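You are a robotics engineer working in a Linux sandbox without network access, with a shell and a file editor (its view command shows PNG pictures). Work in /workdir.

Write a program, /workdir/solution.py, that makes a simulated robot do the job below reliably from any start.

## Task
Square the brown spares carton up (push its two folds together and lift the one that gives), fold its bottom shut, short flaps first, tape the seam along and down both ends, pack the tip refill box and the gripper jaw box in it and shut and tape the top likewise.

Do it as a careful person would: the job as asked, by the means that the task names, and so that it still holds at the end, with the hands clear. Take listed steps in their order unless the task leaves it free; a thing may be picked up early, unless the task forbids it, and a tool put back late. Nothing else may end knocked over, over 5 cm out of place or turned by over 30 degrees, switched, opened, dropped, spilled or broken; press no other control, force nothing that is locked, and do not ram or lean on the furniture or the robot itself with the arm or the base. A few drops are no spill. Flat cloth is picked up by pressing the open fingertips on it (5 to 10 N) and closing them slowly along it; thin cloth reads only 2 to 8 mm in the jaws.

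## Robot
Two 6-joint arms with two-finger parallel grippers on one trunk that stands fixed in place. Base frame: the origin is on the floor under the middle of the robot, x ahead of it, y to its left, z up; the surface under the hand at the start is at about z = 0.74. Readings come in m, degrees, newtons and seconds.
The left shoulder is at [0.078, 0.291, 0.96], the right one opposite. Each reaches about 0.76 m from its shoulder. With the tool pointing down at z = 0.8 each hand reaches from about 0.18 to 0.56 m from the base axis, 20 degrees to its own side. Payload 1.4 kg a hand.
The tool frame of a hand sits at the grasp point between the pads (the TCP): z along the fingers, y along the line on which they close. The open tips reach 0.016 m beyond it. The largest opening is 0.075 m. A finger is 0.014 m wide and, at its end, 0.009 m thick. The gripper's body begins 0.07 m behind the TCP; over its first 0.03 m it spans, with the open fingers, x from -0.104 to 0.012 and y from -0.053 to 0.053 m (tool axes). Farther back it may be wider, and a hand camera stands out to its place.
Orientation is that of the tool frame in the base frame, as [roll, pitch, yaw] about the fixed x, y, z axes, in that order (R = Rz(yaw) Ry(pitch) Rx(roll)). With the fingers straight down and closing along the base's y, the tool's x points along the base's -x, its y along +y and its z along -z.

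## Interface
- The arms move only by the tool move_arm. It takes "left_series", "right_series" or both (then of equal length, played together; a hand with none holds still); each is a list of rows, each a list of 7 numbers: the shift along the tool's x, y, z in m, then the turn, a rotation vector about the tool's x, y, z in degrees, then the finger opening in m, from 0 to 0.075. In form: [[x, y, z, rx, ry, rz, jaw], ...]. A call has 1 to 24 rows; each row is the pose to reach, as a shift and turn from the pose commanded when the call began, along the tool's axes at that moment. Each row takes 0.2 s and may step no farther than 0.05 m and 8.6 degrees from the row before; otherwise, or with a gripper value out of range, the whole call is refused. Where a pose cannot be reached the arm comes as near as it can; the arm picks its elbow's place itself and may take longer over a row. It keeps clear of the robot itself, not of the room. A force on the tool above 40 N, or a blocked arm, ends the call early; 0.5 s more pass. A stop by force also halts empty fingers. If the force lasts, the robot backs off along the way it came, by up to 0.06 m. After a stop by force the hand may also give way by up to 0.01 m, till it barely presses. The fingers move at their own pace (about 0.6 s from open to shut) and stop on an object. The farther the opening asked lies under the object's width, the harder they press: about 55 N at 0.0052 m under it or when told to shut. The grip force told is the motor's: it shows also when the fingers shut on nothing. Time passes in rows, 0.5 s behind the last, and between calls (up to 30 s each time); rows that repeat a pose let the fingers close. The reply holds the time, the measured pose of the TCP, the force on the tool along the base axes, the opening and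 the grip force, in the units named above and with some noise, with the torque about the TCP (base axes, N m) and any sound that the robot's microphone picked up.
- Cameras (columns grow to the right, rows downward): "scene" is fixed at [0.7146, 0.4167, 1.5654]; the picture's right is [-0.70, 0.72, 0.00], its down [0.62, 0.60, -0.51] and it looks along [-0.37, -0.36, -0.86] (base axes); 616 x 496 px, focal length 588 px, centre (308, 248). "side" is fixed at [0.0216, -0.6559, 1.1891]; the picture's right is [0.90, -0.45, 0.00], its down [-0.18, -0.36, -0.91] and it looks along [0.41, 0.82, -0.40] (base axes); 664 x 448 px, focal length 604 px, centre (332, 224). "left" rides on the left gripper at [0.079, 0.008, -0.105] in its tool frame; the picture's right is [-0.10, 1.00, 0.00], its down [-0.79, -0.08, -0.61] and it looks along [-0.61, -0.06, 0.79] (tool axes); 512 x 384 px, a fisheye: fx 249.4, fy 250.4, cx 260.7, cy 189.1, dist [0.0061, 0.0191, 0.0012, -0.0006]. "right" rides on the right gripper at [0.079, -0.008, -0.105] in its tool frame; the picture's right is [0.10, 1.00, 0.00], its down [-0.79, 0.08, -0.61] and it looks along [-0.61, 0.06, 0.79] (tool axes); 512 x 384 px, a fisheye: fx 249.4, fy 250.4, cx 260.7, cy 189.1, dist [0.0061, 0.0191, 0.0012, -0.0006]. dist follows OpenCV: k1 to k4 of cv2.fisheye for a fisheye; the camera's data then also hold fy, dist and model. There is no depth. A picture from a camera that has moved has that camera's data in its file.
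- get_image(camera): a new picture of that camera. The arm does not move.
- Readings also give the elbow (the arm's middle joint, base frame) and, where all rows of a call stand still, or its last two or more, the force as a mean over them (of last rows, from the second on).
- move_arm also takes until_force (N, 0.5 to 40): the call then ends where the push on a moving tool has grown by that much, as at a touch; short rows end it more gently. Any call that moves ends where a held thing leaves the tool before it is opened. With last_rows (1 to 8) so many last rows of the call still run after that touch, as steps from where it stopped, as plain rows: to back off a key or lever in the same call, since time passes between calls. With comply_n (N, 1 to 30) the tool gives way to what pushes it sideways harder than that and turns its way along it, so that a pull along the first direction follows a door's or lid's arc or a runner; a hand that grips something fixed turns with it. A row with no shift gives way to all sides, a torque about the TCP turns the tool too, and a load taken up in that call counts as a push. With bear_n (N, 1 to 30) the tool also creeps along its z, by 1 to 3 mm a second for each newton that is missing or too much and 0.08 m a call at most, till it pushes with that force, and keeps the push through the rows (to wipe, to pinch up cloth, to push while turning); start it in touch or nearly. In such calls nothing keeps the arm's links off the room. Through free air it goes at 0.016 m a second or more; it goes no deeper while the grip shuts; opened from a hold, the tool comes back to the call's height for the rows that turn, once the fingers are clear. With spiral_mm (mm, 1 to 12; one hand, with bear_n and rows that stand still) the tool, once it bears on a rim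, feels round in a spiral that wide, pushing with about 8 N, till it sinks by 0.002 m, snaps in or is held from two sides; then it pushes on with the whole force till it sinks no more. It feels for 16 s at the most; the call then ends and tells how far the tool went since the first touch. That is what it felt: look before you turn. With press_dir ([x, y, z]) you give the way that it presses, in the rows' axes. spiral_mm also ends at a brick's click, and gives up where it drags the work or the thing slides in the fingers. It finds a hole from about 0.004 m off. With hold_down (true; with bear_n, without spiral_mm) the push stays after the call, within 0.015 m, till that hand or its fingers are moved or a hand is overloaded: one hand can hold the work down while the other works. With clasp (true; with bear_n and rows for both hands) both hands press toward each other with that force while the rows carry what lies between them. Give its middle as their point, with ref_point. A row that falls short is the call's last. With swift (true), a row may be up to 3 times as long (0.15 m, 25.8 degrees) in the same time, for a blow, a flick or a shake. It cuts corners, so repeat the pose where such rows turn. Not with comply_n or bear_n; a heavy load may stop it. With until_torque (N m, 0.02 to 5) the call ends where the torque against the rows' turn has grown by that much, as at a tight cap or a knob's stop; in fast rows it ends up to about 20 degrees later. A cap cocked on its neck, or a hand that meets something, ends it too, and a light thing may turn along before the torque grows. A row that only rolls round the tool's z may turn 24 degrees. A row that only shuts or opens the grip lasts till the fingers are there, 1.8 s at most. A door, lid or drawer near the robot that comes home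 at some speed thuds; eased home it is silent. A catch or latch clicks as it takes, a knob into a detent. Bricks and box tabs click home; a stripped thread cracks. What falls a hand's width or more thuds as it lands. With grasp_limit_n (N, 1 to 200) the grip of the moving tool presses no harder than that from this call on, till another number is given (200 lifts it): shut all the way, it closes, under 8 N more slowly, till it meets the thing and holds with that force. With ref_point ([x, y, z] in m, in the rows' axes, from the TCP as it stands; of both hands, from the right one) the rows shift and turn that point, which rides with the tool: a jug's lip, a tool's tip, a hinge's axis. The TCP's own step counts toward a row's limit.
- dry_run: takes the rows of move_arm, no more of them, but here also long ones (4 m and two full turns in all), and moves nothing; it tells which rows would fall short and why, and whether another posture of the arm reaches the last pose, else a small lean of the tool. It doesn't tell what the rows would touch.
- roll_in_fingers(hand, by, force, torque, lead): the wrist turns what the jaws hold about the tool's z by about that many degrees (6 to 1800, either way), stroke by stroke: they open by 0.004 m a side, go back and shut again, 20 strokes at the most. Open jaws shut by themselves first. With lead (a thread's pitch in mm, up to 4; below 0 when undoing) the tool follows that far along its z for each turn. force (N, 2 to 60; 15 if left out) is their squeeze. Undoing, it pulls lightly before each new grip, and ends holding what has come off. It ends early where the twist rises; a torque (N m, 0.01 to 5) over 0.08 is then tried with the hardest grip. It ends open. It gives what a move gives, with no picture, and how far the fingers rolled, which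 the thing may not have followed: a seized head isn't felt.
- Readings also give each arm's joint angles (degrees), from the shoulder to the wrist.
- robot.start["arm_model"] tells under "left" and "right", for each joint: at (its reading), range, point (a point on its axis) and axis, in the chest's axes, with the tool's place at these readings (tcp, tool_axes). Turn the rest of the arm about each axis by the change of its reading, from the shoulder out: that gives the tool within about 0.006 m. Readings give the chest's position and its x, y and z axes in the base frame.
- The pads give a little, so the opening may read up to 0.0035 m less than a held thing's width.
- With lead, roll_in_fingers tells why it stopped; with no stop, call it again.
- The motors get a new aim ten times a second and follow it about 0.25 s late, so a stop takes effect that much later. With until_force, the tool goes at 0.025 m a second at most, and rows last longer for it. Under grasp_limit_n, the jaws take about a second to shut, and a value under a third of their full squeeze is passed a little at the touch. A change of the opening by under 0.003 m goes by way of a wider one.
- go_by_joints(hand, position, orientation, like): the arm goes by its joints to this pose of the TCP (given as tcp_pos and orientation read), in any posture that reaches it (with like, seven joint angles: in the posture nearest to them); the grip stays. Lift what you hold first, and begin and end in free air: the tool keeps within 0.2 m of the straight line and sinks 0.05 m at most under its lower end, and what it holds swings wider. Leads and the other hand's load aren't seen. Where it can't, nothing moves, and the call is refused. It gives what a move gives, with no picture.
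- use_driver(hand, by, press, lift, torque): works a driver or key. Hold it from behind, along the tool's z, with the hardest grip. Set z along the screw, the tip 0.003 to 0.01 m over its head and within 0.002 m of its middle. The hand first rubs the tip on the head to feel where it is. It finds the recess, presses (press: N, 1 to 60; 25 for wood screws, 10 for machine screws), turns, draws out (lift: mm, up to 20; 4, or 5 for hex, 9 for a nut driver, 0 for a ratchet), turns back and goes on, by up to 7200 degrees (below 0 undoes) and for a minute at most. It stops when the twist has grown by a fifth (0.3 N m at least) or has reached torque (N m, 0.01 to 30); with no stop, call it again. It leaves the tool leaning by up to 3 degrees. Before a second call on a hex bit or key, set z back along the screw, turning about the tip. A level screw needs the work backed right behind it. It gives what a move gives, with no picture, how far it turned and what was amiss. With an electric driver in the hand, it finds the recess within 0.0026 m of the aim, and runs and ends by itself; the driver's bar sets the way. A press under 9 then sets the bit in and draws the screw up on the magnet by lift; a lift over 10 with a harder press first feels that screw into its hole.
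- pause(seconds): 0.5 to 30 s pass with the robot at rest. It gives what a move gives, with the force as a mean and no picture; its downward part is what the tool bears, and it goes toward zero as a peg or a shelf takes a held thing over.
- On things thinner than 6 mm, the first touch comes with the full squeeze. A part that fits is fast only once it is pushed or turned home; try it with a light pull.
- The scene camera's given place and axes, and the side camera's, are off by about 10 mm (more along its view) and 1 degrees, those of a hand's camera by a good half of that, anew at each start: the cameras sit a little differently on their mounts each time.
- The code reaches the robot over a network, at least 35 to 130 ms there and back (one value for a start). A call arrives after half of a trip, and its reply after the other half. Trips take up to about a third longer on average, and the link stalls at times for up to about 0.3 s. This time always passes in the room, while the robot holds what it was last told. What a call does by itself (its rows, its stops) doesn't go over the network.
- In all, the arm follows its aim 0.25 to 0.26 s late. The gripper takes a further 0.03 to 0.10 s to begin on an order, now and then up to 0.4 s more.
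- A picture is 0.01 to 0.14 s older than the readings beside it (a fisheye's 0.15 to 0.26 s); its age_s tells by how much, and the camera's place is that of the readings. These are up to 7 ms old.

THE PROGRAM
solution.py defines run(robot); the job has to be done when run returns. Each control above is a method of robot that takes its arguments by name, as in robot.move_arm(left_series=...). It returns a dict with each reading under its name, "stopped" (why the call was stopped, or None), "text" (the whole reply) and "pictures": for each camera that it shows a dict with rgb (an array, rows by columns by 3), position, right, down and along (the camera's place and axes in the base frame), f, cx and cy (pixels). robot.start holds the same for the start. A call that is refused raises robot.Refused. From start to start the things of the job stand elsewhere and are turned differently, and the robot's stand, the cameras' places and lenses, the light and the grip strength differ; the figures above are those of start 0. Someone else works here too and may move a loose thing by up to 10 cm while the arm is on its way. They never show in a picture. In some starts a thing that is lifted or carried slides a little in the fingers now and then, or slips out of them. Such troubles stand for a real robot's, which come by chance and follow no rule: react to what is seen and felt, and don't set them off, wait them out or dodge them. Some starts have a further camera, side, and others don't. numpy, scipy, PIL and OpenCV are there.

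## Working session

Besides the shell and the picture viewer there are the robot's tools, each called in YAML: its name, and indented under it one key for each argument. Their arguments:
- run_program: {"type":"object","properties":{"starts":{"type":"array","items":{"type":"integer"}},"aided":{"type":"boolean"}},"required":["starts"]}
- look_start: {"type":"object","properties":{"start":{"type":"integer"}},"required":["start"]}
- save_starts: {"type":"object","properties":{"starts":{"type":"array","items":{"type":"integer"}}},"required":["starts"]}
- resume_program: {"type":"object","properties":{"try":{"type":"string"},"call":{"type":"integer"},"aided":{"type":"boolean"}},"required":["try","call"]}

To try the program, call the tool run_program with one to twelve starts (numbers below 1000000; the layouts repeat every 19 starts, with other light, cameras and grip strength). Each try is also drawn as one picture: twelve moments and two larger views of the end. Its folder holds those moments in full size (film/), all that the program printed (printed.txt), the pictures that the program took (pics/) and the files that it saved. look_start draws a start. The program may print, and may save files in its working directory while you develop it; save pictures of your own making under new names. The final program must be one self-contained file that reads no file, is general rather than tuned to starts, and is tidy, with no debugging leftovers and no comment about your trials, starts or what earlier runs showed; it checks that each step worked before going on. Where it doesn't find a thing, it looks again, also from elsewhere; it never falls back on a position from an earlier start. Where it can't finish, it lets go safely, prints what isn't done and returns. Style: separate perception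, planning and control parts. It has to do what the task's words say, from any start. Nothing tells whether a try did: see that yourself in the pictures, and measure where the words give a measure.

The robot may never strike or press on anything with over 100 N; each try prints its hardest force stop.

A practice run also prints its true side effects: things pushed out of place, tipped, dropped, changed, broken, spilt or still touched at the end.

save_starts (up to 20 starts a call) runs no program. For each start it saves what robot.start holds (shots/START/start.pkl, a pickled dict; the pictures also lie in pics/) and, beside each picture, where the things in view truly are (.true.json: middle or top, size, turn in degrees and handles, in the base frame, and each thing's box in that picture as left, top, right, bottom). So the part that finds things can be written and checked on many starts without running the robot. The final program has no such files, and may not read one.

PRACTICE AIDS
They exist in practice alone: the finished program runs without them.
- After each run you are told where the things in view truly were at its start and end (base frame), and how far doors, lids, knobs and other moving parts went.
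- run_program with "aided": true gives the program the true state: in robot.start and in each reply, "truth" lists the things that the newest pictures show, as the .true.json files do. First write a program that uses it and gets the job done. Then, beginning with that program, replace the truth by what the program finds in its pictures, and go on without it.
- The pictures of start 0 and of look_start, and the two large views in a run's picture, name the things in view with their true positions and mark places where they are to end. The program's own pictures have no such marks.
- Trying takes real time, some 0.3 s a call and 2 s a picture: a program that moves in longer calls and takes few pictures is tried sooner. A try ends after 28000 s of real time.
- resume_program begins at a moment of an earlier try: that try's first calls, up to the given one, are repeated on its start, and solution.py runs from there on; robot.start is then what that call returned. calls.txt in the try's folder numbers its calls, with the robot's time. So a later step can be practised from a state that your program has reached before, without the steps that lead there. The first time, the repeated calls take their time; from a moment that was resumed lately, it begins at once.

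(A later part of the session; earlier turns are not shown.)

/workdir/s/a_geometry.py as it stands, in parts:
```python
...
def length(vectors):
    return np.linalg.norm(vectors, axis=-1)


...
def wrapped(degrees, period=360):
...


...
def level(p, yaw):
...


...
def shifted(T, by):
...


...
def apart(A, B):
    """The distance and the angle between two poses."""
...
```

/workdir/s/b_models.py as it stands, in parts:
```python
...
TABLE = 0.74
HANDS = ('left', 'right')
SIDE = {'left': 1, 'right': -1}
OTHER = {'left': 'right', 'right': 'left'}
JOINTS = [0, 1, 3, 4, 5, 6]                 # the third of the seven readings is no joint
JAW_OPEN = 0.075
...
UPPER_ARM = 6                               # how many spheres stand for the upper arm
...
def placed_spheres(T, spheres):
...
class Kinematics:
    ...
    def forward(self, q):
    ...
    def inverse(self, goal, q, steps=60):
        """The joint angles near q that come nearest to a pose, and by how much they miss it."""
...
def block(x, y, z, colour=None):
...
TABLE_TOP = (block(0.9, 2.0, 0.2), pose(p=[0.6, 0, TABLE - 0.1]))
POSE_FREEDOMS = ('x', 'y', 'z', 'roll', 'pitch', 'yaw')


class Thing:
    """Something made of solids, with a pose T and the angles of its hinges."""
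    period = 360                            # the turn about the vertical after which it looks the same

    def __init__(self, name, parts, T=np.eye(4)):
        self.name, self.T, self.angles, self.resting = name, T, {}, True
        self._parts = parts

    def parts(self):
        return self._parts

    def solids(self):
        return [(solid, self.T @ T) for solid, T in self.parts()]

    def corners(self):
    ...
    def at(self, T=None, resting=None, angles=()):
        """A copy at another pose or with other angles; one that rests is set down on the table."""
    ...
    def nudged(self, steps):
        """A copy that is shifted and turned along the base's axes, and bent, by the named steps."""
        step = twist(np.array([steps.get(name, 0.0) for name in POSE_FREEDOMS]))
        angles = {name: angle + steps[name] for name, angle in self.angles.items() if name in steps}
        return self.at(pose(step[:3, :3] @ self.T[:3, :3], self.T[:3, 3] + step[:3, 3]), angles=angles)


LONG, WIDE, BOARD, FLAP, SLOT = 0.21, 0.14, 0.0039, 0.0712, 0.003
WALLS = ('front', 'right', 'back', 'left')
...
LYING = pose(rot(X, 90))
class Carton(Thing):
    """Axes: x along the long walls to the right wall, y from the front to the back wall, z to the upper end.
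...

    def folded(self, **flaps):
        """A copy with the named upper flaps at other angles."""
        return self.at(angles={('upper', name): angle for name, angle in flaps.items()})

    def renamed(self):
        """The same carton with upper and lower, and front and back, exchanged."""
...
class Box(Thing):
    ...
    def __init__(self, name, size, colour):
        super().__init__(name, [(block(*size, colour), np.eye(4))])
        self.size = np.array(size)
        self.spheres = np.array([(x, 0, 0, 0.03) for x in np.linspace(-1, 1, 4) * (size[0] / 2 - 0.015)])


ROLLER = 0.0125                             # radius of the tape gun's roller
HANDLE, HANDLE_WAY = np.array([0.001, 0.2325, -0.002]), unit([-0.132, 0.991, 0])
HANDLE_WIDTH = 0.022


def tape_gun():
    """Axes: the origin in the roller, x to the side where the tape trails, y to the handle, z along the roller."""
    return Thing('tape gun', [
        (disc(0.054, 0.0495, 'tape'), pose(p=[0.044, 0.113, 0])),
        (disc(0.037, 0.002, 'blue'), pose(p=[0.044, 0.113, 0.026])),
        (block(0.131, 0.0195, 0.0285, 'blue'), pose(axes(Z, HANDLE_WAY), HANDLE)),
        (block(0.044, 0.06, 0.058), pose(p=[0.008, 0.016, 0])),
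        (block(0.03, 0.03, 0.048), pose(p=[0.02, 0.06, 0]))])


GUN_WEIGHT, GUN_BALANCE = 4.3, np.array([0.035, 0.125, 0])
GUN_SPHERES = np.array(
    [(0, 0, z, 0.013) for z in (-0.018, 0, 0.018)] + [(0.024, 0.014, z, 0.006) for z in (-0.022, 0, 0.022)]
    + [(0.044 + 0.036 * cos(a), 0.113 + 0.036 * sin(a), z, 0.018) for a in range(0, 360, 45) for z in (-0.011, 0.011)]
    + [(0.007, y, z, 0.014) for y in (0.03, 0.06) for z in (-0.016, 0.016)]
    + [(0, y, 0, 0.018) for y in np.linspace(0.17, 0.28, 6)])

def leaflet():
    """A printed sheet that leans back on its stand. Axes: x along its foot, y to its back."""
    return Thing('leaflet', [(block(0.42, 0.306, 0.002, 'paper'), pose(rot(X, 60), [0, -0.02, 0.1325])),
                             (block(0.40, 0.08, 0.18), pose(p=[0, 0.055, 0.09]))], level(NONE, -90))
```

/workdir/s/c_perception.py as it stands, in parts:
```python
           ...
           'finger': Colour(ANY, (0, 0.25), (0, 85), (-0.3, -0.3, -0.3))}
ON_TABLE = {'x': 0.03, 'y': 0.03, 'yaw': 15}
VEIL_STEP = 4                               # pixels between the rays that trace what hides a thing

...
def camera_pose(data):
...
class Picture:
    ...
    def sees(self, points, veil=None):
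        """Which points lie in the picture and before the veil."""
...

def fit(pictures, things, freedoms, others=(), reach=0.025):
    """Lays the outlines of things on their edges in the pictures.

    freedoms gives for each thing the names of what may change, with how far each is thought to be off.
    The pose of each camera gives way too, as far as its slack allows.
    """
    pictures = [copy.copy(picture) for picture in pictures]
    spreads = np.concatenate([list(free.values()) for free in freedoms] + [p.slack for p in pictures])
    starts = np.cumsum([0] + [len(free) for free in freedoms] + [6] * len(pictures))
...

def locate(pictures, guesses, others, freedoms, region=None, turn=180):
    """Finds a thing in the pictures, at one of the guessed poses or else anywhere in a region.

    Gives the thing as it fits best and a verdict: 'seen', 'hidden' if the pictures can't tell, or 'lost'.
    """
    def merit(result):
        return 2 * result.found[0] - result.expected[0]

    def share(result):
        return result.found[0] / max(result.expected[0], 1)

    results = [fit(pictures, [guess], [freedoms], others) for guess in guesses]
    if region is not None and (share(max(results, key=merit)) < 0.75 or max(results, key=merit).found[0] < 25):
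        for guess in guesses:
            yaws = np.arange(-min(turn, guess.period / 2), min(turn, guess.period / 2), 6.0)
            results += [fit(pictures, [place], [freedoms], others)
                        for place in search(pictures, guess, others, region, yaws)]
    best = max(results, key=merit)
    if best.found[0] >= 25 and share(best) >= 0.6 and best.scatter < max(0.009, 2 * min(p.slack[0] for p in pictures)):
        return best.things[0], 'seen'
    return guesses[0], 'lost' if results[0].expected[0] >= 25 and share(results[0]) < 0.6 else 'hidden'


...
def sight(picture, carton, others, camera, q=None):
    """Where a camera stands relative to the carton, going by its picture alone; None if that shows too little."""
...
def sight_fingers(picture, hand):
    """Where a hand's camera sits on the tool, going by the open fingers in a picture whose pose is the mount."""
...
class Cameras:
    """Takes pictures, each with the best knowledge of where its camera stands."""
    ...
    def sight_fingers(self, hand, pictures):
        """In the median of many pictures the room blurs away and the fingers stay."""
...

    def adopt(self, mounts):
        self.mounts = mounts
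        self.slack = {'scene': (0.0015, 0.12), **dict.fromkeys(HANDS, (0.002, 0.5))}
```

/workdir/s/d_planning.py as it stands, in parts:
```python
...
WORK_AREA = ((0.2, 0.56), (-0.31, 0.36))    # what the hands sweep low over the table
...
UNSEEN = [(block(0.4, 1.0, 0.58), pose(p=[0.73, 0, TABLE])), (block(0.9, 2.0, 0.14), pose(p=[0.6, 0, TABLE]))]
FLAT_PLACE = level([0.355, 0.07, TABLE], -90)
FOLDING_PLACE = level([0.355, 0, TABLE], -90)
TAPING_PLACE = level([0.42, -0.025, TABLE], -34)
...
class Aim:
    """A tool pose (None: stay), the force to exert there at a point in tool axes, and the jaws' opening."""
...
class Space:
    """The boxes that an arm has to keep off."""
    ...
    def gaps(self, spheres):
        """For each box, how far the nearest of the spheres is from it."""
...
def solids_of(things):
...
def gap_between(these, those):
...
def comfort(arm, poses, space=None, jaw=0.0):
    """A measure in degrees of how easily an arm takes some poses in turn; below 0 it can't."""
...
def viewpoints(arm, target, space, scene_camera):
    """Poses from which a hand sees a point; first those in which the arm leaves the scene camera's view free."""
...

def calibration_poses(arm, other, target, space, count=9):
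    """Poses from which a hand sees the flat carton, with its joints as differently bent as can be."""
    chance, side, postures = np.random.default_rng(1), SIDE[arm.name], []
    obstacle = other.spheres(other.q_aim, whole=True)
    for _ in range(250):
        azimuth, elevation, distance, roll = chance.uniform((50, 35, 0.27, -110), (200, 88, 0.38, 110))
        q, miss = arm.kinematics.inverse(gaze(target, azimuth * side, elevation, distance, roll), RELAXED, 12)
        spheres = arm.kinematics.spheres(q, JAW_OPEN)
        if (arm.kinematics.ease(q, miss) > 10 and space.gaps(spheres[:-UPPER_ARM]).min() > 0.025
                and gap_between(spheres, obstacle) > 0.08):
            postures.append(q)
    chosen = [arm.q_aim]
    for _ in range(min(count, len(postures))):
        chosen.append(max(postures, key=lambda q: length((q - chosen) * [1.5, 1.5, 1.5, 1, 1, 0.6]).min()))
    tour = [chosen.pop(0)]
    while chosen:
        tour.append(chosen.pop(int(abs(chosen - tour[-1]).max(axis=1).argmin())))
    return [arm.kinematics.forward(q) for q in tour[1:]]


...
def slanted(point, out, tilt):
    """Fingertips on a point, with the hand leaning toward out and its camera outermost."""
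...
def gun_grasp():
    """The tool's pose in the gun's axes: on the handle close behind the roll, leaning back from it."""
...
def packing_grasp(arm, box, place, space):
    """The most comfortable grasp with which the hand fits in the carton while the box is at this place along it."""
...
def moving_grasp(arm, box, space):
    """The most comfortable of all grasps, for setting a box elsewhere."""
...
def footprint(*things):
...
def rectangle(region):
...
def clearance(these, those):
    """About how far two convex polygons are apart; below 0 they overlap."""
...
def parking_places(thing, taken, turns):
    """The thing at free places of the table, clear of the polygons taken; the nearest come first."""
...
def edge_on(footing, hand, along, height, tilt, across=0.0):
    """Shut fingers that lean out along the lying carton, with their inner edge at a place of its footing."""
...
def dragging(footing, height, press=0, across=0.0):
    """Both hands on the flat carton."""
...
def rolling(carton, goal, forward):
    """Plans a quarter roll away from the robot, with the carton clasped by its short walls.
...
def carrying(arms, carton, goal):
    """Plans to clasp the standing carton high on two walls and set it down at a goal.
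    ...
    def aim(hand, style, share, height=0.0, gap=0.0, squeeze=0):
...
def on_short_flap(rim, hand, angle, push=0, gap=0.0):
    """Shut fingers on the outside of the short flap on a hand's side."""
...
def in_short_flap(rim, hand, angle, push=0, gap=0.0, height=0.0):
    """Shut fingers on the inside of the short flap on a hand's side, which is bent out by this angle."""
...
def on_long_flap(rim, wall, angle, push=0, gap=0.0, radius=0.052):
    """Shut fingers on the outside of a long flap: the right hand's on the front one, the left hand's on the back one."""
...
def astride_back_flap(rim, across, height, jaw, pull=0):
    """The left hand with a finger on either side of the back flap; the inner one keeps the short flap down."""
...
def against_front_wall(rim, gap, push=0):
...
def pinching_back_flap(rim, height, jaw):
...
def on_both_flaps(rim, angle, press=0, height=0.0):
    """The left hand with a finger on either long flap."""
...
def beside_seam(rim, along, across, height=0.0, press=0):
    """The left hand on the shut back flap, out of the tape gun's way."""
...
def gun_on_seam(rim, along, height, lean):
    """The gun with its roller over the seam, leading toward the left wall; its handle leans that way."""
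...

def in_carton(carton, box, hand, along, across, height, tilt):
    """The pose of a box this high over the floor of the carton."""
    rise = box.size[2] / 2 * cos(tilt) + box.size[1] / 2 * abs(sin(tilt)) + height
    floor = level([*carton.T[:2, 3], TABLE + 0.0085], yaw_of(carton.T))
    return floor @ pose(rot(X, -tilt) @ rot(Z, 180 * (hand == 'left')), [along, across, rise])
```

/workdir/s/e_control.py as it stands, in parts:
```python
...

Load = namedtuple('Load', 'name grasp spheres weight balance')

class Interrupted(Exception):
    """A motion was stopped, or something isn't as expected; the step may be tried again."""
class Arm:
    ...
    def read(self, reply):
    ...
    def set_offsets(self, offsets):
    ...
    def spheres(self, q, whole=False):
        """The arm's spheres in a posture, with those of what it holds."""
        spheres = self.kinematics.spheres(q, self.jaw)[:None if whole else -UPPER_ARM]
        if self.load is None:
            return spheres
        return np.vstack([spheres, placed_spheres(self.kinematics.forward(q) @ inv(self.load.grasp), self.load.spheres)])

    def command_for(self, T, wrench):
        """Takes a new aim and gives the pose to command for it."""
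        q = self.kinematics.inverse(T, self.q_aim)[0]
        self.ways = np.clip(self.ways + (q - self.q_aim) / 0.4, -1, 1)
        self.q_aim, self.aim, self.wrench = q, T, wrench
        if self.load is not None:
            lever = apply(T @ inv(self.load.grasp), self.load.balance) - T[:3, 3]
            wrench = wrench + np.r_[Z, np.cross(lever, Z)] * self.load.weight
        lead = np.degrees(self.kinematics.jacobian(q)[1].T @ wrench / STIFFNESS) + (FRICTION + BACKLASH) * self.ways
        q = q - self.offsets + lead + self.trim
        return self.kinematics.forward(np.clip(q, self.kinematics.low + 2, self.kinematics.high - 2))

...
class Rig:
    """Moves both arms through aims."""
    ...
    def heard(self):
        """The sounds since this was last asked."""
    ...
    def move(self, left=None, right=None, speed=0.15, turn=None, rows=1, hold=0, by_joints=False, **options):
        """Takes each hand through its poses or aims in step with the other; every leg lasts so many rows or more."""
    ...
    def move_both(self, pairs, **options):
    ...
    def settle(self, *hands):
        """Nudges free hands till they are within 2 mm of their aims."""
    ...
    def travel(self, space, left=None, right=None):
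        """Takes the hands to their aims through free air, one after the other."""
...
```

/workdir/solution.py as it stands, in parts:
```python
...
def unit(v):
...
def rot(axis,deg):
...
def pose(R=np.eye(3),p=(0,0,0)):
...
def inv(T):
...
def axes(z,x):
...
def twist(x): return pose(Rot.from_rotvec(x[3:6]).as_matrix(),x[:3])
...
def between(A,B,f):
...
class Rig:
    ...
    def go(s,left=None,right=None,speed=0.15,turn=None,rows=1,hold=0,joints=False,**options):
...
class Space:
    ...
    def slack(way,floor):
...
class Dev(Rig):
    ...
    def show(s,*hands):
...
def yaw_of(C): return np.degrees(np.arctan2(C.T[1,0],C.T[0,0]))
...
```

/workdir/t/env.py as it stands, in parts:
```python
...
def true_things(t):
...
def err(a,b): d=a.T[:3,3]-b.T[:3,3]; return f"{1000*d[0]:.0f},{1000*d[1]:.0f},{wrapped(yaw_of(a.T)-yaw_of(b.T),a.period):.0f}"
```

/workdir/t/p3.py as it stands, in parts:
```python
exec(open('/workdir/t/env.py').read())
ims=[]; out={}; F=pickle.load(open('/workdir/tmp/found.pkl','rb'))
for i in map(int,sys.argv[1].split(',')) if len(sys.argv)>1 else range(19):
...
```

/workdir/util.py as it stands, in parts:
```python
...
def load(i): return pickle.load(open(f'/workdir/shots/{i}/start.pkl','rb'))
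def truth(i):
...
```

```bash
cd /workdir && python3 - <<'E'
import pickle,glob,collections
L=pickle.load(open('runs/046_start1/log.pkl','rb'))
print([k for k in L[-1] if k not in('arms','mem','cmd')])
c=collections.Counter()
for f in glob.glob('runs/0[2-4]*/log.pkl'):
    for e in pickle.load(open(f,'rb')):
        if e.get('heard'): c['H:'+str(e['heard'])]+=1
        if e.get('stopped'): c['S:'+e['stopped'][:260]]+=1
        for l in e['text'].split('\n'):
            if not l.startswith(('left_','right_','chest','t:','left joints','right joints','stop','heard')): c['T:'+l[:200]]+=1
for k,v in c.most_common(40): print(v,k)
for e in L:
    if e.get('heard'): print(round(e['t'],1),e['heard'])
print(L[-1]['truth'][:3])
print([t['name'] for t in L[-1]['truth']])
E
cat runs/046_start1/printed.txt | tail -45 | cut -c1-200; ls runs/046_start1 | grep -v '^[0-9]'; ls -la --time-style=full-iso runs/046_start1 | sort -k7 | sed -n '2,4p;$p'
```

```text
['stopped', 'text', 't', 'left_tcp_pos', 'left_orientation', 'left_ft_force', 'left_moment', 'left_grip_width', 'left_finger_force', 'left_joint angles', 'left_elbow', 'right_tcp_pos', 'right_orientation', 'right_ft_force', 'right_moment', 'right_grip_width', 'right_finger_force', 'right_joint angles', 'right_elbow', "right joints allow a turn about the tool's z of", 'chest position', 'chest axes', 'truth']
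25 H:rip
14 H:rip, rip
7 H:snap
3 H:rip, rip, rip
2 S:stopped in row 1 (right hand): the force on the tool passed its limit at 40 N (the readings are from after the stop); the commanded pose is now the measured one
2 T:left hand out of reach, approached as far as the arm can: row 1 (row 1: the arm would meet the robot's body; short by 0.006 m and 1.0 degrees)
2 S:stopped in row 2 (left hand): the arm was blocked (hand on something outside); the commanded pose is now the measured one
1 T:left hand out of reach, approached as far as the arm can: row 4 (row 4: the arm would meet the other arm; short by 0.007 m and 0.0 degrees)
1 T:right hand out of reach, approached as far as the arm can: row 4 (row 4: the arm would meet the other arm; short by 0.012 m and 1.0 degrees)
1 S:stopped in row 1 (left hand): the arm was blocked (hand on the other arm); the commanded pose is now the measured one
1 T:left hand out of reach, approached as far as the arm can: row 1 (row 1: the arm would meet the other arm; short by 0.005 m and 3.0 degrees)
1 T:right hand out of reach, approached as far as the arm can: row 1 (row 1: the arm would meet the other arm; short by 0.018 m and 3.0 degrees)
1 H:snap, rip, rip
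1 T:the right forearm leant on something, up to 8 N
1 S:stopped in row 4 (left hand): the force on the tool passed its limit at 41 N (the readings are from after the stop); the commanded pose is now the measured one
1 T:left hand out of reach, approached as far as the arm can: row 2 (row 2: the arm would meet the robot's body; short by 0.016 m and 2.0 degrees)
1 T:left hand out of reach, approached as far as the arm can: row 1 (row 1: the arm would meet the robot's body; short by 0.008 m and 2.0 degrees)
1 T:the left forearm leant on something, up to 10 N
1 T:left hand out of reach, approached as far as the arm can: row 3 (row 3: the arm would meet the other arm; short by 0.006 m and 1.0 degrees)
1 T:the left forearm leant on something, up to 9 N
1 T:the left forearm leant on something, up to 7 N
1 T:right hand out of reach, approached as far as the arm can: row 1 (row 1: the arm would meet the other arm; short by 0.003 m and 0.0 degrees)
1 T:the left forearm leant on something, up to 5 N
1 H:snap, rip
1 T:left hand out of reach, approached as far as the arm can: row 4 (row 4: joint 4 at its end (1 is at the shoulder); short by 0.003 m and 0.0 degrees)
1 S:stopped in row 4 (left hand): the force on the tool passed its limit at 42 N (the readings are from after the stop); the commanded pose is now the measured one
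1 T:right hand out of reach, approached as far as the arm can: row 1 (row 1: the arm would meet the other arm; short by 0.015 m and 2.0 degrees)
1 H:rip, snap
1 T:the right forearm leant on something, up to 7 N
669.8 rip
672.2 snap, rip, rip
675.8 rip
679.2 rip
691.0 rip, rip, rip
694.7 rip, rip
705.4 rip
708.1 rip
712.4 snap
[{'name': 'brown spares carton', 'centre': [0.465, 0.047, 0.792], 'size': [0.21, 0.101, 0.004], 'yaw': -34.0, 'tilt': 90, 'foot_top_z': [0.742, 0.843]}, {'name': 'tip refill box', 'centre': [0.392, -0.027, 0.768], 'size': [0.135, 0.052, 0.042], 'yaw': -31.0, 'tilt': 0, 'foot_top_z': [0.747, 0.789]}, {'name': 'brown spares carton inside', 'top': [0.425, -0.012, 0.748], 'size': [0.198, 0.128], 'yaw': -34.0}]
['brown spares carton', 'tip refill box', 'brown spares carton inside', 'gripper jaw box', 'blue tape gun', 'brown spares carton back wall', 'brown spares carton left top flap', 'brown spares carton back top flap', 'brown spares carton left wall', 'brown spares carton right top flap', 'brown spares carton right wall', 'brown spares carton back bottom flap', 'brown spares carton front top flap', 'brown spares carton right bottom flap', 'brown spares carton left bottom flap', 'brown spares carton front bottom flap']
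one [422 -18 792] yaw-34 uz-0.00 v[ 0. -0.  1.] wall87 B:f90,r90,b90,l90 T:f0,r96,b51,l85
two [427 -14 792] yaw-34 uz0.00 v[0. 0. 1.] wall88 B:f90,r90,b90,l90 T:f51,r96,b51,l88
l [370  28 856] e[-4  6 -4] a2 F[-1  1 18] w37
held [426 -13 792] yaw-34 uz-0.00 v[0. 0. 1.] wall88 B:f90,r90,b90,l90 T:f90,r96,b90,l91
route right 0.0 3
ready [426 -13 792] yaw-34 uz-0.00 v[0. 0. 1.] wall88 B:f90,r90,b90,l90 T:f90,r96,b91,l92
 gun [139  12  23] lean-18 side-1 [155  -1  24] lean-15 side0 F [ 0.1 -0.8 -3.6]
[[0.1567, -0.9869, 0.0381, 0.0105], [-0.9626, -0.1612, -0.2178, 0.195], [0.2211, -0.0025, -0.9753, 0.007]]
['heard: rip']
pressed [426 -13 792] yaw-34 uz-0.00 v[0. 0. 1.] wall88 B:f90,r90,b90,l90 T:f90,r96,b91,l92
 gun [121  -3 -56] lean-16 side1 [113   0 -53] lean-17 side0 F [ 7.4  0.7 -4.6]
['heard: snap, rip, rip']
up [426 -13 792] yaw-34 uz-0.00 v[0. 0. 1.] wall88 B:f90,r90,b90,l90 T:f90,r96,b91,l92
 gun [119  -5 -18] lean-16 side1 [117   1 -13] lean-16 side0 F [ 5.   0.3 -4.8]
['heard: rip']
top [426 -13 792] yaw-34 uz-0.00 v[ 0. -0.  1.] wall88 B:f90,r90,b90,l90 T:f90,r96,b91,l92
 gun [102  -3   9] lean-15 side0 [99 -1 10] lean-16 side0 F [2.8 0.8 3.9]
['heard: rip']
mid [426 -13 792] yaw-34 uz-0.00 v[0. 0. 1.] wall88 B:f90,r90,b90,l90 T:f90,r96,b91,l93
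 gun [34 -5 10] lean-9 side0 [26 -2 12] lean-11 side0 F [1.8 0.9 4. ]
['heard: rip, rip, rip']
['heard: rip, rip']
-90 [426 -13 792] yaw-34 uz-0.00 v[0. 0. 1.] wall88 B:f90,r90,b90,l90 T:f90,r96,b90,l92
 gun [-77 -13  10] lean49 side1 [-95  -5   2] lean46 side1 F [ 1.1 -1.2  2.7]
l [450   4 858] e[ 2  0 -7] a1 F[ 2 -1 12] w0
end [426 -13 792] yaw-34 uz-0.00 v[0. 0. 1.] wall88 B:f90,r90,b90,l90 T:f90,r96,b90,l92
 gun [-98 -11   9] lean48 side0 [-111   -1    9] lean46 side-0 F [ 2.  -1.2 -3.2]
round [426 -13 792] yaw-34 uz-0.00 v[0. 0. 1.] wall88 B:f90,r90,b90,l90 T:f90,r96,b90,l92
 gun [-124  -11  -18] lean47 side0 [-135   -2  -19] lean46 side0 F [ 1.1  0.3 -2.6]
['heard: rip']
wall [426 -13 792] yaw-34 uz-0.00 v[0. 0. 1.] wall88 B:f90,r90,b90,l90 T:f90,r96,b90,l91
 gun [-120   -4  -20] lean47 side-1 [-127    1  -20] lean46 side-1 F [-7.5  2.  -5.1]
['heard: rip']
down [426 -13 792] yaw-34 uz0.00 v[0. 0. 1.] wall88 B:f90,r90,b90,l90 T:f90,r96,b90,l91
 gun [-122    1  -52] lean47 side-2 [-128    4  -54] lean46 side-1 F [-5.9 -1.1 -1.1]
38 [426 -13 792] yaw-34 uz-0.00 v[ 0. -0.  1.] wall88 B:f90,r90,b90,l90 T:f90,r96,b90,l91
 gun [-123    1  -54] lean37 side-2 [-129    9  -48] lean37 side-2 F [-5.7  1.2 -3.8]
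['heard: snap']
30 [426 -13 792] yaw-34 uz0.00 v[-0. -0.  1.] wall88 B:f90,r90,b90,l90 T:f90,r96,b90,l91
 gun [-123    0  -52] lean30 side-1 [-129    9  -45] lean30 side-2 F [-5.8  1.5 -4.6]
off [426 -13 792] yaw-34 uz0.00 v[-0.  0.  1.] wall88 B:f90,r90,b90,l90 T:f90,r96,b90,l91
 gun [-131  -11  -54] lean30 side1 [-143    2  -47] lean29 side-1 F [ 0.5 -1.7 -3.3]
route right -0.003 3
r [ 320 -370  770] e[-7  3 -6] a2 F[ 0  0 -3] w22
 gun {'centre': [0.351, -0.41, 0.769], 'size': [0.307, 0.125, 0.058], 'yaw': -79.0, 'tilt': 0, 'handles': [[0.316, -0.322, 0.769]]} []
calls.txt
film
film.png
log.pkl
pics
printed.txt
solution.py
-rw-r--r--  1 agent agent    8304 1970-01-01 00:00:00.000000000 +0000 calls.txt
-rw-r--r--  1 agent agent 1239300 1970-01-01 00:00:00.000000000 +0000 film.png
drwxr-xr-x 50 agent agent    4096 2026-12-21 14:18:55.636445571 +0000 ..
drwxr-xr-x  4 agent agent    4096 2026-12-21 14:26:42.260461653 +0000 .
```

```bash
cd /workdir && python3 - <<'E'
import re
def sub(f,a,b,n=1):
    s=open(f).read(); assert a in s,(f,a); open(f,'w').write(s.replace(a,b) if n==0 else s.replace(a,b,n))
sub('s/b_models.py',"""POSE_FREEDOMS = ('x', 'y', 'z', 'roll', 'pitch', 'yaw')
""","""ON_TABLE = {'x': 0.03, 'y': 0.03, 'yaw': 15}                 # the ways in which a thing may be off, and how far
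IN_AIR = {'x': 0.015, 'y': 0.015, 'z': 0.015, 'roll': 5, 'pitch': 5, 'yaw': 5}
""")
sub('s/b_models.py',"for name in POSE_FREEDOMS]","for name in IN_AIR]")
sub('s/b_models.py',"""    def solids(self):
        return [(solid, self.T @ T)""","""    def freedoms(self):
        return ON_TABLE if self.resting else IN_AIR

    def solids(self):
        return [(solid, self.T @ T)""")
sub('s/b_models.py',"""    def folded(self, **flaps):""","""    def freedoms(self):
        if self.angles['wall'] < 5:
            return ON_TABLE
        if abs(self.T[2, 2]) < 0.5:
            return {**ON_TABLE, 'wall': 8}
        end = 'upper' if self.T[2, 2] > 0 else 'lower'
        return {**ON_TABLE, 'wall': 4, **{(end, name): 8 for name in WALLS}}

    def flap(self, name):
        return self.angles['upper', name]

    def laid(self, footing, wall):
        \"\"\"A copy that lies on a footing with its walls at this angle.\"\"\"
        return self.at(footing @ pose(p=X * cos(wall) * WIDE / 2) @ LYING, angles={'wall': wall})

    def folded(self, **flaps):""")
sub('s/c_perception.py',"ON_TABLE = {'x': 0.03, 'y': 0.03, 'yaw': 15}\n","")
sub('s/c_perception.py',"def locate(pictures, guesses, others, freedoms, region=None, turn=180):","def locate(pictures, guesses, others, region=None, turn=180):")
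sub('s/c_perception.py',"[fit(pictures, [guess], [freedoms], others) for guess in guesses]","[fit(pictures, [guess], [guess.freedoms()], others) for guess in guesses]")
sub('s/c_perception.py',"fit(pictures, [place], [freedoms], others)","fit(pictures, [place], [place.freedoms()], others)")
sub('s/c_perception.py',"""    def adopt(self, mounts):
        self.mounts = mounts
        self.slack = {'scene': (0.0015, 0.12), **dict.fromkeys(HANDS, (0.002, 0.5))}""","""    def adopt(self, mounts, sighted):
        self.mounts = mounts
        self.slack.update({name: (0.0015, 0.12) if name == 'scene' else (0.002, 0.5) for name in sighted})""")
sub('s/d_planning.py',"""def calibration_poses(""","""def at_rest(hand):
    return Aim(slanted([0.3, 0.3 * SIDE[hand], 1.0], Y * SIDE[hand], 10))


def calibration_poses(""")
sub('s/d_planning.py',"""def in_carton(""","""def taping_place(leaflets):
    \"\"\"The place nearest to the handiest one at which the carton and the gun keep clear of the leaflet.\"\"\"
    def gap(place):
        rims = [shifted(place, height * Z) for height in (0.105, 0.172)]
        spheres = [placed_spheres(gun_on_seam(rim, 0.15, height, -15), GUN_SPHERES)
                   for rim, height in product(rims, (0.02, -0.05))]
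        spheres.append(placed_spheres(place, np.array([[LONG / 2, WIDE / 2, 0.02, 0.01]])))
        return Space(solids_of(leaflets)).gaps(np.vstack(spheres))[:-3].min(initial=0.02)

    return max((shifted(TAPING_PLACE, [-back, -aside, 0]) for back, aside in sorted(
        product((0, 0.015, 0.03, 0.045), (0, 0.02, 0.04)), key=sum)), key=gap)


def in_carton(""")
E
cat > s/f_job.py <<'E'


# ======================================================================================================
# The job
# ======================================================================================================

CARTON, GUN, LEAFLET = 'carton', 'tape gun', 'leaflet'
REFILLS, JAWS = 'tip refill box', 'gripper jaw box'
WHOLE_TABLE = ((0.18, 0.9), (-0.7, 0.7))


class Failed(Exception):
    """The job can't be finished."""


class Workplace:
    """Keeps track of the things on the table by looking, and picks and places them."""

    def __init__(self, robot):
        self.rig = Rig(robot)
        self.arms = self.rig.arms
        self.cameras = Cameras(robot, self.arms)
        self.things, self.doubts, self.unseen = {}, {}, UNSEEN

    # -------------------------------------------------------------------------------------- knowing

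    def others(self, *names):
        """All things but the named ones, where they are now."""
        for arm in self.arms.values():
            if arm.load:
                self.things[arm.load.name] = self.things[arm.load.name].at(arm.T @ inv(arm.load.grasp), resting=False)
        return [thing for name, thing in self.things.items() if name not in names]

    def space(self, *names):
        """What the arms have to keep off; the named things and those in the hands don't count."""
        held = [arm.load.name for arm in self.arms.values() if arm.load]
        return Space(self.unseen + solids_of(self.others(*names, *held)))

    def expect(self, *guesses):
        """Notes how a thing may end up, the likeliest way first."""
        self.doubts[guesses[0].name] = [*guesses, self.things[guesses[0].name]]
        self.things[guesses[0].name] = guesses[0]

    def view(self, spots, choice=0):
        """Pictures from the scene camera and from the hands, each at a viewpoint for its spot."""
        space, aims = self.space(), {}
        for hand, spot in spots.items():
            views = viewpoints(self.arms[hand], np.asarray(spot), space, self.cameras.mounts['scene'][:3, 3])
            if views:
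                aims[hand] = views[choice % len(views)]
        self.rig.travel(space, **aims)
        return [self.cameras.take(name) for name in ('scene', *aims)]

    def find(self, name, hands=HANDS, pictures=()):
        """Looks for a thing from more and more viewpoints, where it is expected and else all over the table."""
        guesses, pictures = self.doubts.get(name, [self.things[name]]), list(pictures)
        spot = guesses[0].T[:3, 3]
        for choice in range(4):
            if choice or not pictures:
                wide = Y * 0.12 * max(choice - 1, 0)
                pictures += self.view({hand: spot + SIDE[hand] * wide for hand in hands}, choice)
            thing, verdict = locate(pictures, guesses, self.others(name), WHOLE_TABLE, 60 if name == CARTON else 180)
            if verdict == 'seen':
                self.doubts.pop(name, None)
                self.things[name] = thing
                return thing
        raise Failed(f'the {name} is nowhere to be seen')

    def confirm(self, name, cameras=('scene', *HANDS), leeway=0.012):
        """Makes sure, from where the cameras stand, that a thing hasn't moved."""
        thing = self.things[name]
        seen, verdict = locate([self.cameras.take(camera) for camera in cameras], [thing], self.others(name))
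        self.things[name] = seen
        shift, turn = apart(seen.T, thing.T)
        if verdict == 'lost' or shift > leeway or turn > 500 * leeway:
            self.expect(seen)
            raise Interrupted(f'the {name} has moved')
        return seen

    def calibrate(self):
        """Finds the carton, and learns from it how the arms and the cameras differ from what they read."""
        self.things.setdefault(CARTON, Carton().laid(FLAT_PLACE, 2))
        self.find(CARTON, pictures=[self.cameras.take(name) for name in ('scene', *HANDS)])
        carton, space, sightings = self.find(CARTON), self.space(), []
        for hand, arm in self.arms.items():
            self.rig.travel(space, **{OTHER[hand]: at_rest(OTHER[hand])})
            pictures = []
            for T in calibration_poses(arm, self.arms[OTHER[hand]], carton.T[:3, 3], space):
                self.rig.travel(space, **{hand: Aim(T, jaw=JAW_OPEN)})
                pictures.append(self.cameras.take(hand))
                sightings.append(sight(pictures[-1], carton, [], hand, arm.q))
            sightings.append(self.cameras.sight_fingers(hand, pictures))
        if apart(self.find(CARTON).T, carton.T)[0] > 0.008:
            raise Interrupted('the carton has moved')
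        sightings = [seen for seen in [*sightings, sight(self.cameras.take('scene'), carton, [], 'scene')] if seen]
        sighted = [seen.camera for seen in sightings]
        if min(map(sighted.count, HANDS)) < 6:
            raise Interrupted('the hands saw too little of the carton')
        offsets, mounts, self.things[CARTON] = calibrate(
            {hand: arm.kinematics for hand, arm in self.arms.items()}, self.cameras.mounts, sightings, carton)
        self.cameras.adopt(mounts, sighted)
        for hand, arm in self.arms.items():
            arm.set_offsets(offsets[hand])

    def survey(self):
        """Finds the other things."""
        pictures = []
        for x, y in ((0.4, 0.42), (0.6, 0.18)):
            pictures += self.view({hand: (x, y * SIDE[hand], TABLE) for hand in HANDS})
        for thing, x, y in ((leaflet(), 0.7, 0), (tape_gun(), 0.35, -0.4),
                            (Box(REFILLS, (0.135, 0.052, 0.042), 'yellow'), 0.5, 0.3),
                            (Box(JAWS, (0.125, 0.05, 0.036), 'blue'), 0.5, -0.3)):
            self.things[thing.name] = thing.at(shifted(thing.T, [x, y, 0]))
            try:
                self.find(thing.name, pictures=pictures)
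            except Failed:
                del self.things[thing.name]
                if thing.name != LEAFLET:
                    raise
        self.unseen = []

    # -------------------------------------------------------------------------------------- handling

    def hand_for(self, name):
        return 'left' if name != GUN and self.things[name].T[1, 3] > 0 else 'right'

    def pick(self, hand, thing, grasp):
        """Takes a thing off the table with a grasp, which is the tool's pose in the thing's axes."""
        arm, rig, grip = self.arms[hand], self.rig, thing.grip
        self.things[thing.name] = thing
        rig.travel(self.space(), **{hand: Aim(shifted(thing.T @ grasp, 0.06 * Z), jaw=grip.width + 0.028)})
        T = self.confirm(thing.name, ('scene', hand), 0.015).T @ grasp
        self.expect(self.things[thing.name])
        rig.move(**{hand: [shifted(T, 0.04 * Z), T]}, speed=0.07)
        rig.settle(hand)
        rig.move(**{hand: Aim(jaw=0)}, rows=8, grasp_limit_n=grip.force)
        if abs(arm.width - grip.width) > 0.007:
            raise Interrupted(f'the grasp of the {thing.name} failed')
        arm.load = Load(thing.name, grasp, grip)
        rig.move(**{hand: shifted(T, 0.05 * Z)}, speed=0.1)
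        del self.doubts[thing.name]

    def release(self, hand, jaw):
        arm = self.arms[hand]
        arm.load = None
        self.rig.move(**{hand: Aim()})
        self.rig.move(**{hand: Aim(jaw=jaw)}, rows=5, grasp_limit_n=200)

    def put(self, hand, thing):
        """Sets what a hand holds down on the table as this thing lies."""
        arm, rig = self.arms[hand], self.rig
        T = thing.T @ arm.load.grasp
        rig.travel(self.space(), **{hand: shifted(T, 0.05 * Z)})
        rig.move(**{hand: shifted(T, 0.015 * Z)}, speed=0.08)
        rig.settle(hand)
        rig.move(**{hand: T}, speed=0.03)
        self.expect(thing)
        self.release(hand, thing.grip.width + 0.025)
        rig.move(**{hand: shifted(T, 0.08 * Z)}, speed=0.1)
        self.find(thing.name, [hand], [self.cameras.take(name) for name in ('scene', hand)])

    def free_place(self, thing, grasp, taken, suits=lambda place: True):
        """The nearest place for a thing that is clear of the polygons taken and of the other things."""
        arm, space = self.arms[self.hand_for(thing.name)], self.space(thing.name)
        taken = taken + [(footprint(other), 0.02) for other in self.others(thing.name)]
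        for place in parking_places(thing, taken, (0, 15, -15) if thing.name == GUN else range(-90, 91, 30)):
            T = place.T @ grasp
            if comfort(arm, [shifted(T, 0.06 * Z), T], space, thing.grip.width + 0.025) > 8 and suits(place):
                return place
        raise Failed(f'there is no room for the {thing.name}')

    def shift(self, name, taken, suits=lambda place: True):
        """Sets a thing elsewhere."""
        hand, thing, grasp = self.hand_for(name), self.things[name], gun_grasp()
        if name != GUN:
            _, thing, grasp = moving_grasp(self.arms[hand], thing, self.space(name))
        place = self.free_place(thing, grasp, taken, suits)
        self.pick(hand, thing, grasp)
        self.put(hand, place)

    def back_off(self):
        """Takes the pressure off and draws the hands back. A hand that holds nothing worth holding lets go."""
        for hand, arm in self.arms.items():
            if arm.load and arm.width < arm.load.grip.width / 2:
                self.others()
                thing = self.things[arm.load.name]
                self.expect(thing.at(level(thing.T[:3, 3], yaw_of(thing.T)), resting=True))
                arm.load = None
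            if not arm.load and arm.jaw < arm.width - 0.002:
                self.release(hand, arm.width + 0.015)
        self.rig.move(*(shifted(arm.T, 0.03 * Z - 0.03 * arm.T[:3, 2]) for arm in self.arms.values()), speed=0.08)

    def attempt(self, step, tries=6):
        """Does a step. Where it is interrupted, it backs off, looks anew and goes on from what it sees."""
        for number in range(tries):
            try:
                if number:
                    self.back_off()
                    for name in list(self.doubts):
                        self.find(name, [hand for hand, arm in self.arms.items() if not arm.load])
                return step()
            except Interrupted as interruption:
                reason = interruption
        raise Failed(reason)


def near(T, place, shift, turn):
    return length((T - place)[:2, 3]) < shift and abs(wrapped(yaw_of(T) - yaw_of(place))) < turn


class Job(Workplace):
    """The steps of the job. Each begins from what was last seen, so that it can be done again."""

    def __init__(self, robot):
        super().__init__(robot)
        self.gun_home, self.pushes, self.packed = None, 0, []

    @property
    def carton(self):
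        return self.things[CARTON]

    def steps(self):
        return [('find the carton', self.calibrate), ('find the other things', self.survey),
                ('square the carton up', self.square_up), ('stand it on its top', lambda: self.stand(1)),
                ('fold its bottom shut and tape it', self.close_end), ('put the tape gun aside', self.park_gun),
                ('turn the carton over', self.turn_over),
                (f'pack the {REFILLS}', lambda: self.pack(REFILLS, -0.025, -0.037, 15)),
                (f'pack the {JAWS}', lambda: self.pack(JAWS, -0.02, 0.027, -10)),
                ('fold the top shut and tape it', self.close_end), ('put the tape gun back', self.return_gun),
                ('take the hands away', self.withdraw)]

    def approach(self, left, right):
        """Takes the hands next to the carton and makes sure that it is still there."""
        self.rig.travel(self.space(), left, right)
        self.rig.settle(*HANDS)
        self.confirm(CARTON)

    def withdraw(self):
        self.rig.travel(self.space(), *map(at_rest, HANDS))

    # -------------------------------------------------------------------------------------- squaring up

    def make_room(self):
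        """Sets aside what lies where the hands and the carton will pass."""
        taken = [(rectangle(WORK_AREA), 0), (footprint(self.carton, self.carton.laid(FLAT_PLACE, 2)), 0.03)]
        for name in (REFILLS, JAWS, GUN):
            if any(clearance(footprint(self.things[name]), polygon) < gap - 0.012 for polygon, gap in taken):
                if name == GUN:
                    self.gun_home = self.gun_home or self.things[GUN]
                self.shift(name, taken)

    def square_up(self):
        self.make_room()
        for _ in range(3):
            if self.carton.angles['wall'] < 10 and not near(self.carton.footing(), FLAT_PLACE, 0.03, 8):
                self.drag()
        if self.carton.angles['wall'] < 70:
            self.push_folds()
        if self.carton.angles['wall'] < 70:
            raise Interrupted('the carton did not open')

    def drag(self):
        """Slides the flat carton to where both hands reach its folds."""
        start, rig = self.carton.footing(), self.rig
        across = max((0, -0.03, -0.06, -0.09), key=lambda across: min(15, *(
            comfort(self.arms[hand], [dragging(footing, 0.03, 0, across)[k].T for footing in (start, FLAT_PLACE)])
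            for k, hand in enumerate(HANDS))))
        self.approach(*dragging(start, 0.04, 0, across))
        self.expect(self.carton.laid(FLAT_PLACE, 2))
        rig.move_both([dragging(start, 0.012, press, across) for press in (0, 6)], speed=0.05)
        straight = pose(start[:3, :3], (start + FLAT_PLACE)[:3, 3] / 2)
        goal = shifted(FLAT_PLACE, 0.012 * unit((FLAT_PLACE - start)[:3, 3]))
        rig.move_both([dragging(footing, 0.012, 6, across) for footing in (straight, goal)], speed=0.05)
        rig.move_both([dragging(goal, height, 0, across) for height in (0.012, 0.06)], speed=0.08)
        self.find(CARTON)

    def push_folds(self):
        """Pushes the two folds together, lifts the right one, and takes it past square so that it springs back square.

        The fingers lean so that, resting on the table, their inner edges meet the folds at their hinges.
        """
        footing, wall, rig = self.carton.footing(), self.carton.angles['wall'], self.rig
        u, (left_tilt, right_tilt) = footing[:3, 0], ((13, 29), (11, 31), (15, 27))[self.pushes % 3]
        fold = {'left': np.array([-LONG / 2, 0.004]), 'right': np.array([LONG / 2, 0.004]) + WIDE * np.array(
            [cos(wall), sin(wall)])}

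        def left(along=0.0, height=0.0, force=NONE, tilt=left_tilt):
            return Aim(edge_on(footing, 'left', *(fold['left'] + (along, height)), tilt), force, 0)

        def right(along=0.0, height=0.0, force=NONE):
            return Aim(edge_on(footing, 'right', *(fold['right'] + (along, height)), right_tilt), force, 0)

        def reached(axis):
            return [(arm.T - aim.T)[:3, 3] @ axis for arm, aim in zip(self.arms.values(), (left(), right()))]

        self.approach(left(-0.014, 0.03), right(0.014, 0.03))
        self.expect(*(self.carton.laid(footing, angle) for angle in (80, 60, 40, 20, 2)))
        self.pushes += 1
        if wall < 10:
            rig.move(left(-0.014, 0.012), right(0.014, 0.012), speed=0.08)
            rig.move(left(-0.011, 0, -3 * Z), right(0.011, 0, -3 * Z), speed=0.04)
            fold['left'][1], fold['right'][1] = np.add(reached(Z), (fold['left'][1], fold['right'][1]))
            rig.move(left(force=7 * u - 2 * Z), right(force=-7 * u - 2 * Z), speed=0.02)
            fold['left'][0], fold['right'][0] = np.add(reached(u), (fold['left'][0], fold['right'][0]))
            for push in (7, 10, 13, 16, 20, 24):
                rig.move(left(force=push * u - (2 + 0.086 * push) * Z),
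                         right(-0.0013, 0.03, (0.5 + 0.086 * push) * Z - push * u), speed=0.04)
                if np.subtract(*reached(u)) > 0.015:
                    break
            else:
                raise Interrupted('the folds did not give')
        else:
            rig.move([left(-0.014), left(force=-2 * Z)], [right(0.014), right()], speed=0.04)

        def corner(angle, push, press):
            along = fold['left'][0] + LONG + WIDE * cos(angle)
            T = edge_on(footing, 'right', along, 0.003 + WIDE * sin(angle), 29)
            return Aim(T, -push * u - press * Z)

        for angle, tilt, push, press in ((45, 15, 5, 0), (65, 25, 3, 1), (85, 38, 2, 3)):
            if angle > wall:
                rig.move(left(force=(push + 1) / 2 * u - 2 * Z, tilt=tilt), corner(angle, push, press), speed=0.06)
        rig.move(right=corner(88, 2, 5), speed=0.06)
        rig.move([left(-0.02, 0.02, tilt=38), left(-0.12, 0.08, tilt=38)])
        rig.move(right=[corner(angle, 1, 4) for angle in (100, 115, 130, 138)], speed=0.05)
        rig.pause(3)
        rig.move(right=[corner(angle, 1, 4) for angle in (115, 90)], speed=0.05)
        rig.move(right=shifted(self.arms['right'].aim, 0.03 * u + 0.04 * Z), speed=0.04)
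        self.find(CARTON)

    # -------------------------------------------------------------------------------------- moving the carton

    def stand(self, upward):
        """Rolls the carton till its upper end points up (1) or down (-1)."""
        for _ in range(4):
            if self.carton.T[2, 2] * upward > 0.5:
                return
            standing = abs(self.carton.T[2, 2]) > 0.5
            if standing:
                self.bring(shifted(FOLDING_PLACE, 0.035 * X))
            taped = self.carton.flap('front') > 80
            self.roll(shifted(FOLDING_PLACE, 0.045 * standing * X), 0.02 if taped and not standing else 0.01)
        raise Interrupted('the carton does not stand')

    def roll(self, goal, forward):
        aims, rolled = rolling(self.carton, goal, forward)
        rig = self.rig
        self.approach(*aims(0, 0.02, 0.035))
        self.expect(rolled, rolled.at(pose(goal[:3, :3] @ rot(X, -90) @ goal[:3, :3].T @ rolled.T[:3, :3], goal[:3, 3])))
        rig.move(*aims(0, 0, 0.02))
        rig.settle(*HANDS)
        rig.move_both([aims(0, 0), aims(0, 0, squeeze=6)], speed=0.04)
        rig.move_both([aims(angle, 0.022, squeeze=6) for angle in range(0, 91, 15)], speed=0.08, turn=4)
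        rig.move_both([aims(90, -0.002, squeeze=6), aims(90, 0)], speed=0.04)
        rig.move(*aims(90, 0, 0.03), speed=0.08)
        self.find(CARTON)

    def bring(self, place):
        """Carries the standing carton to a place, in stages that the hands can follow."""
        for _ in range(5):
            if near(self.carton.T, place, 0.025, 7):
                return
            start = level([*self.carton.T[:2, 3], TABLE], yaw_of(self.carton.T))
            shift, turn = apart(start, place)
            self.carry(between(start, place, 1 / np.ceil(max(shift / 0.11, turn / 33))))
        raise Interrupted('the carton does not stay where it is put')

    def carry(self, goal):
        aims, rig = carrying(self.arms, self.carton, goal), self.rig
        self.approach(*aims(0, 0.02, 0.025))
        self.expect(self.carton.at(goal))
        rig.move(*aims(0, 0, 0.02))
        rig.move_both([aims(0), aims(0, squeeze=5)], speed=0.04)
        rig.move_both([aims(share, 0.012, squeeze=5) for share in np.linspace(0, 1, 4)], speed=0.07, turn=3)
        rig.move_both([aims(1, -0.002, squeeze=5), aims(1)], speed=0.04)
        rig.move_both([aims(1, 0, 0.02), aims(1, 0.02, 0.025)], speed=0.1)
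        self.find(CARTON)

    def swing(self, goal):
        """Slides the standing carton to a place by its upright back flap."""
        start, rig = self.carton.rim(), self.rig
        end = shifted(goal, (start[2, 3] - TABLE) * Z)
        self.approach(pinching_back_flap(start, 0.05, 0.05), at_rest('right'))
        self.expect(self.carton.at(goal))
        rig.move(pinching_back_flap(start, 0, 0.05), speed=0.08)
        rig.settle('left')
        rig.move(pinching_back_flap(start, 0, 0), rows=5)
        rig.move([pinching_back_flap(between(start, end, k / 5), 0, 0) for k in range(1, 6)], speed=0.08, turn=4)
        rig.settle('left')
        rig.move(pinching_back_flap(end, 0, 0.05), rows=4)
        rig.move(pinching_back_flap(end, 0.05, 0.05))
        self.find(CARTON)

    def turn_over(self):
        self.stand(-1)
        self.things[CARTON] = self.carton.renamed()

    # -------------------------------------------------------------------------------------- shutting an end

    def close_end(self):
        if self.carton.flap('front') < 25 and min(map(self.carton.flap, HANDS)) < 70:
            self.bring(FOLDING_PLACE)
            self.fold_short_flaps()
        place = taping_place([self.things[LEAFLET]] if LEAFLET in self.things else [])
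        if self.carton.flap('back') < 25 and not near(self.carton.T, place, 0.025, 7):
            self.swing(place)
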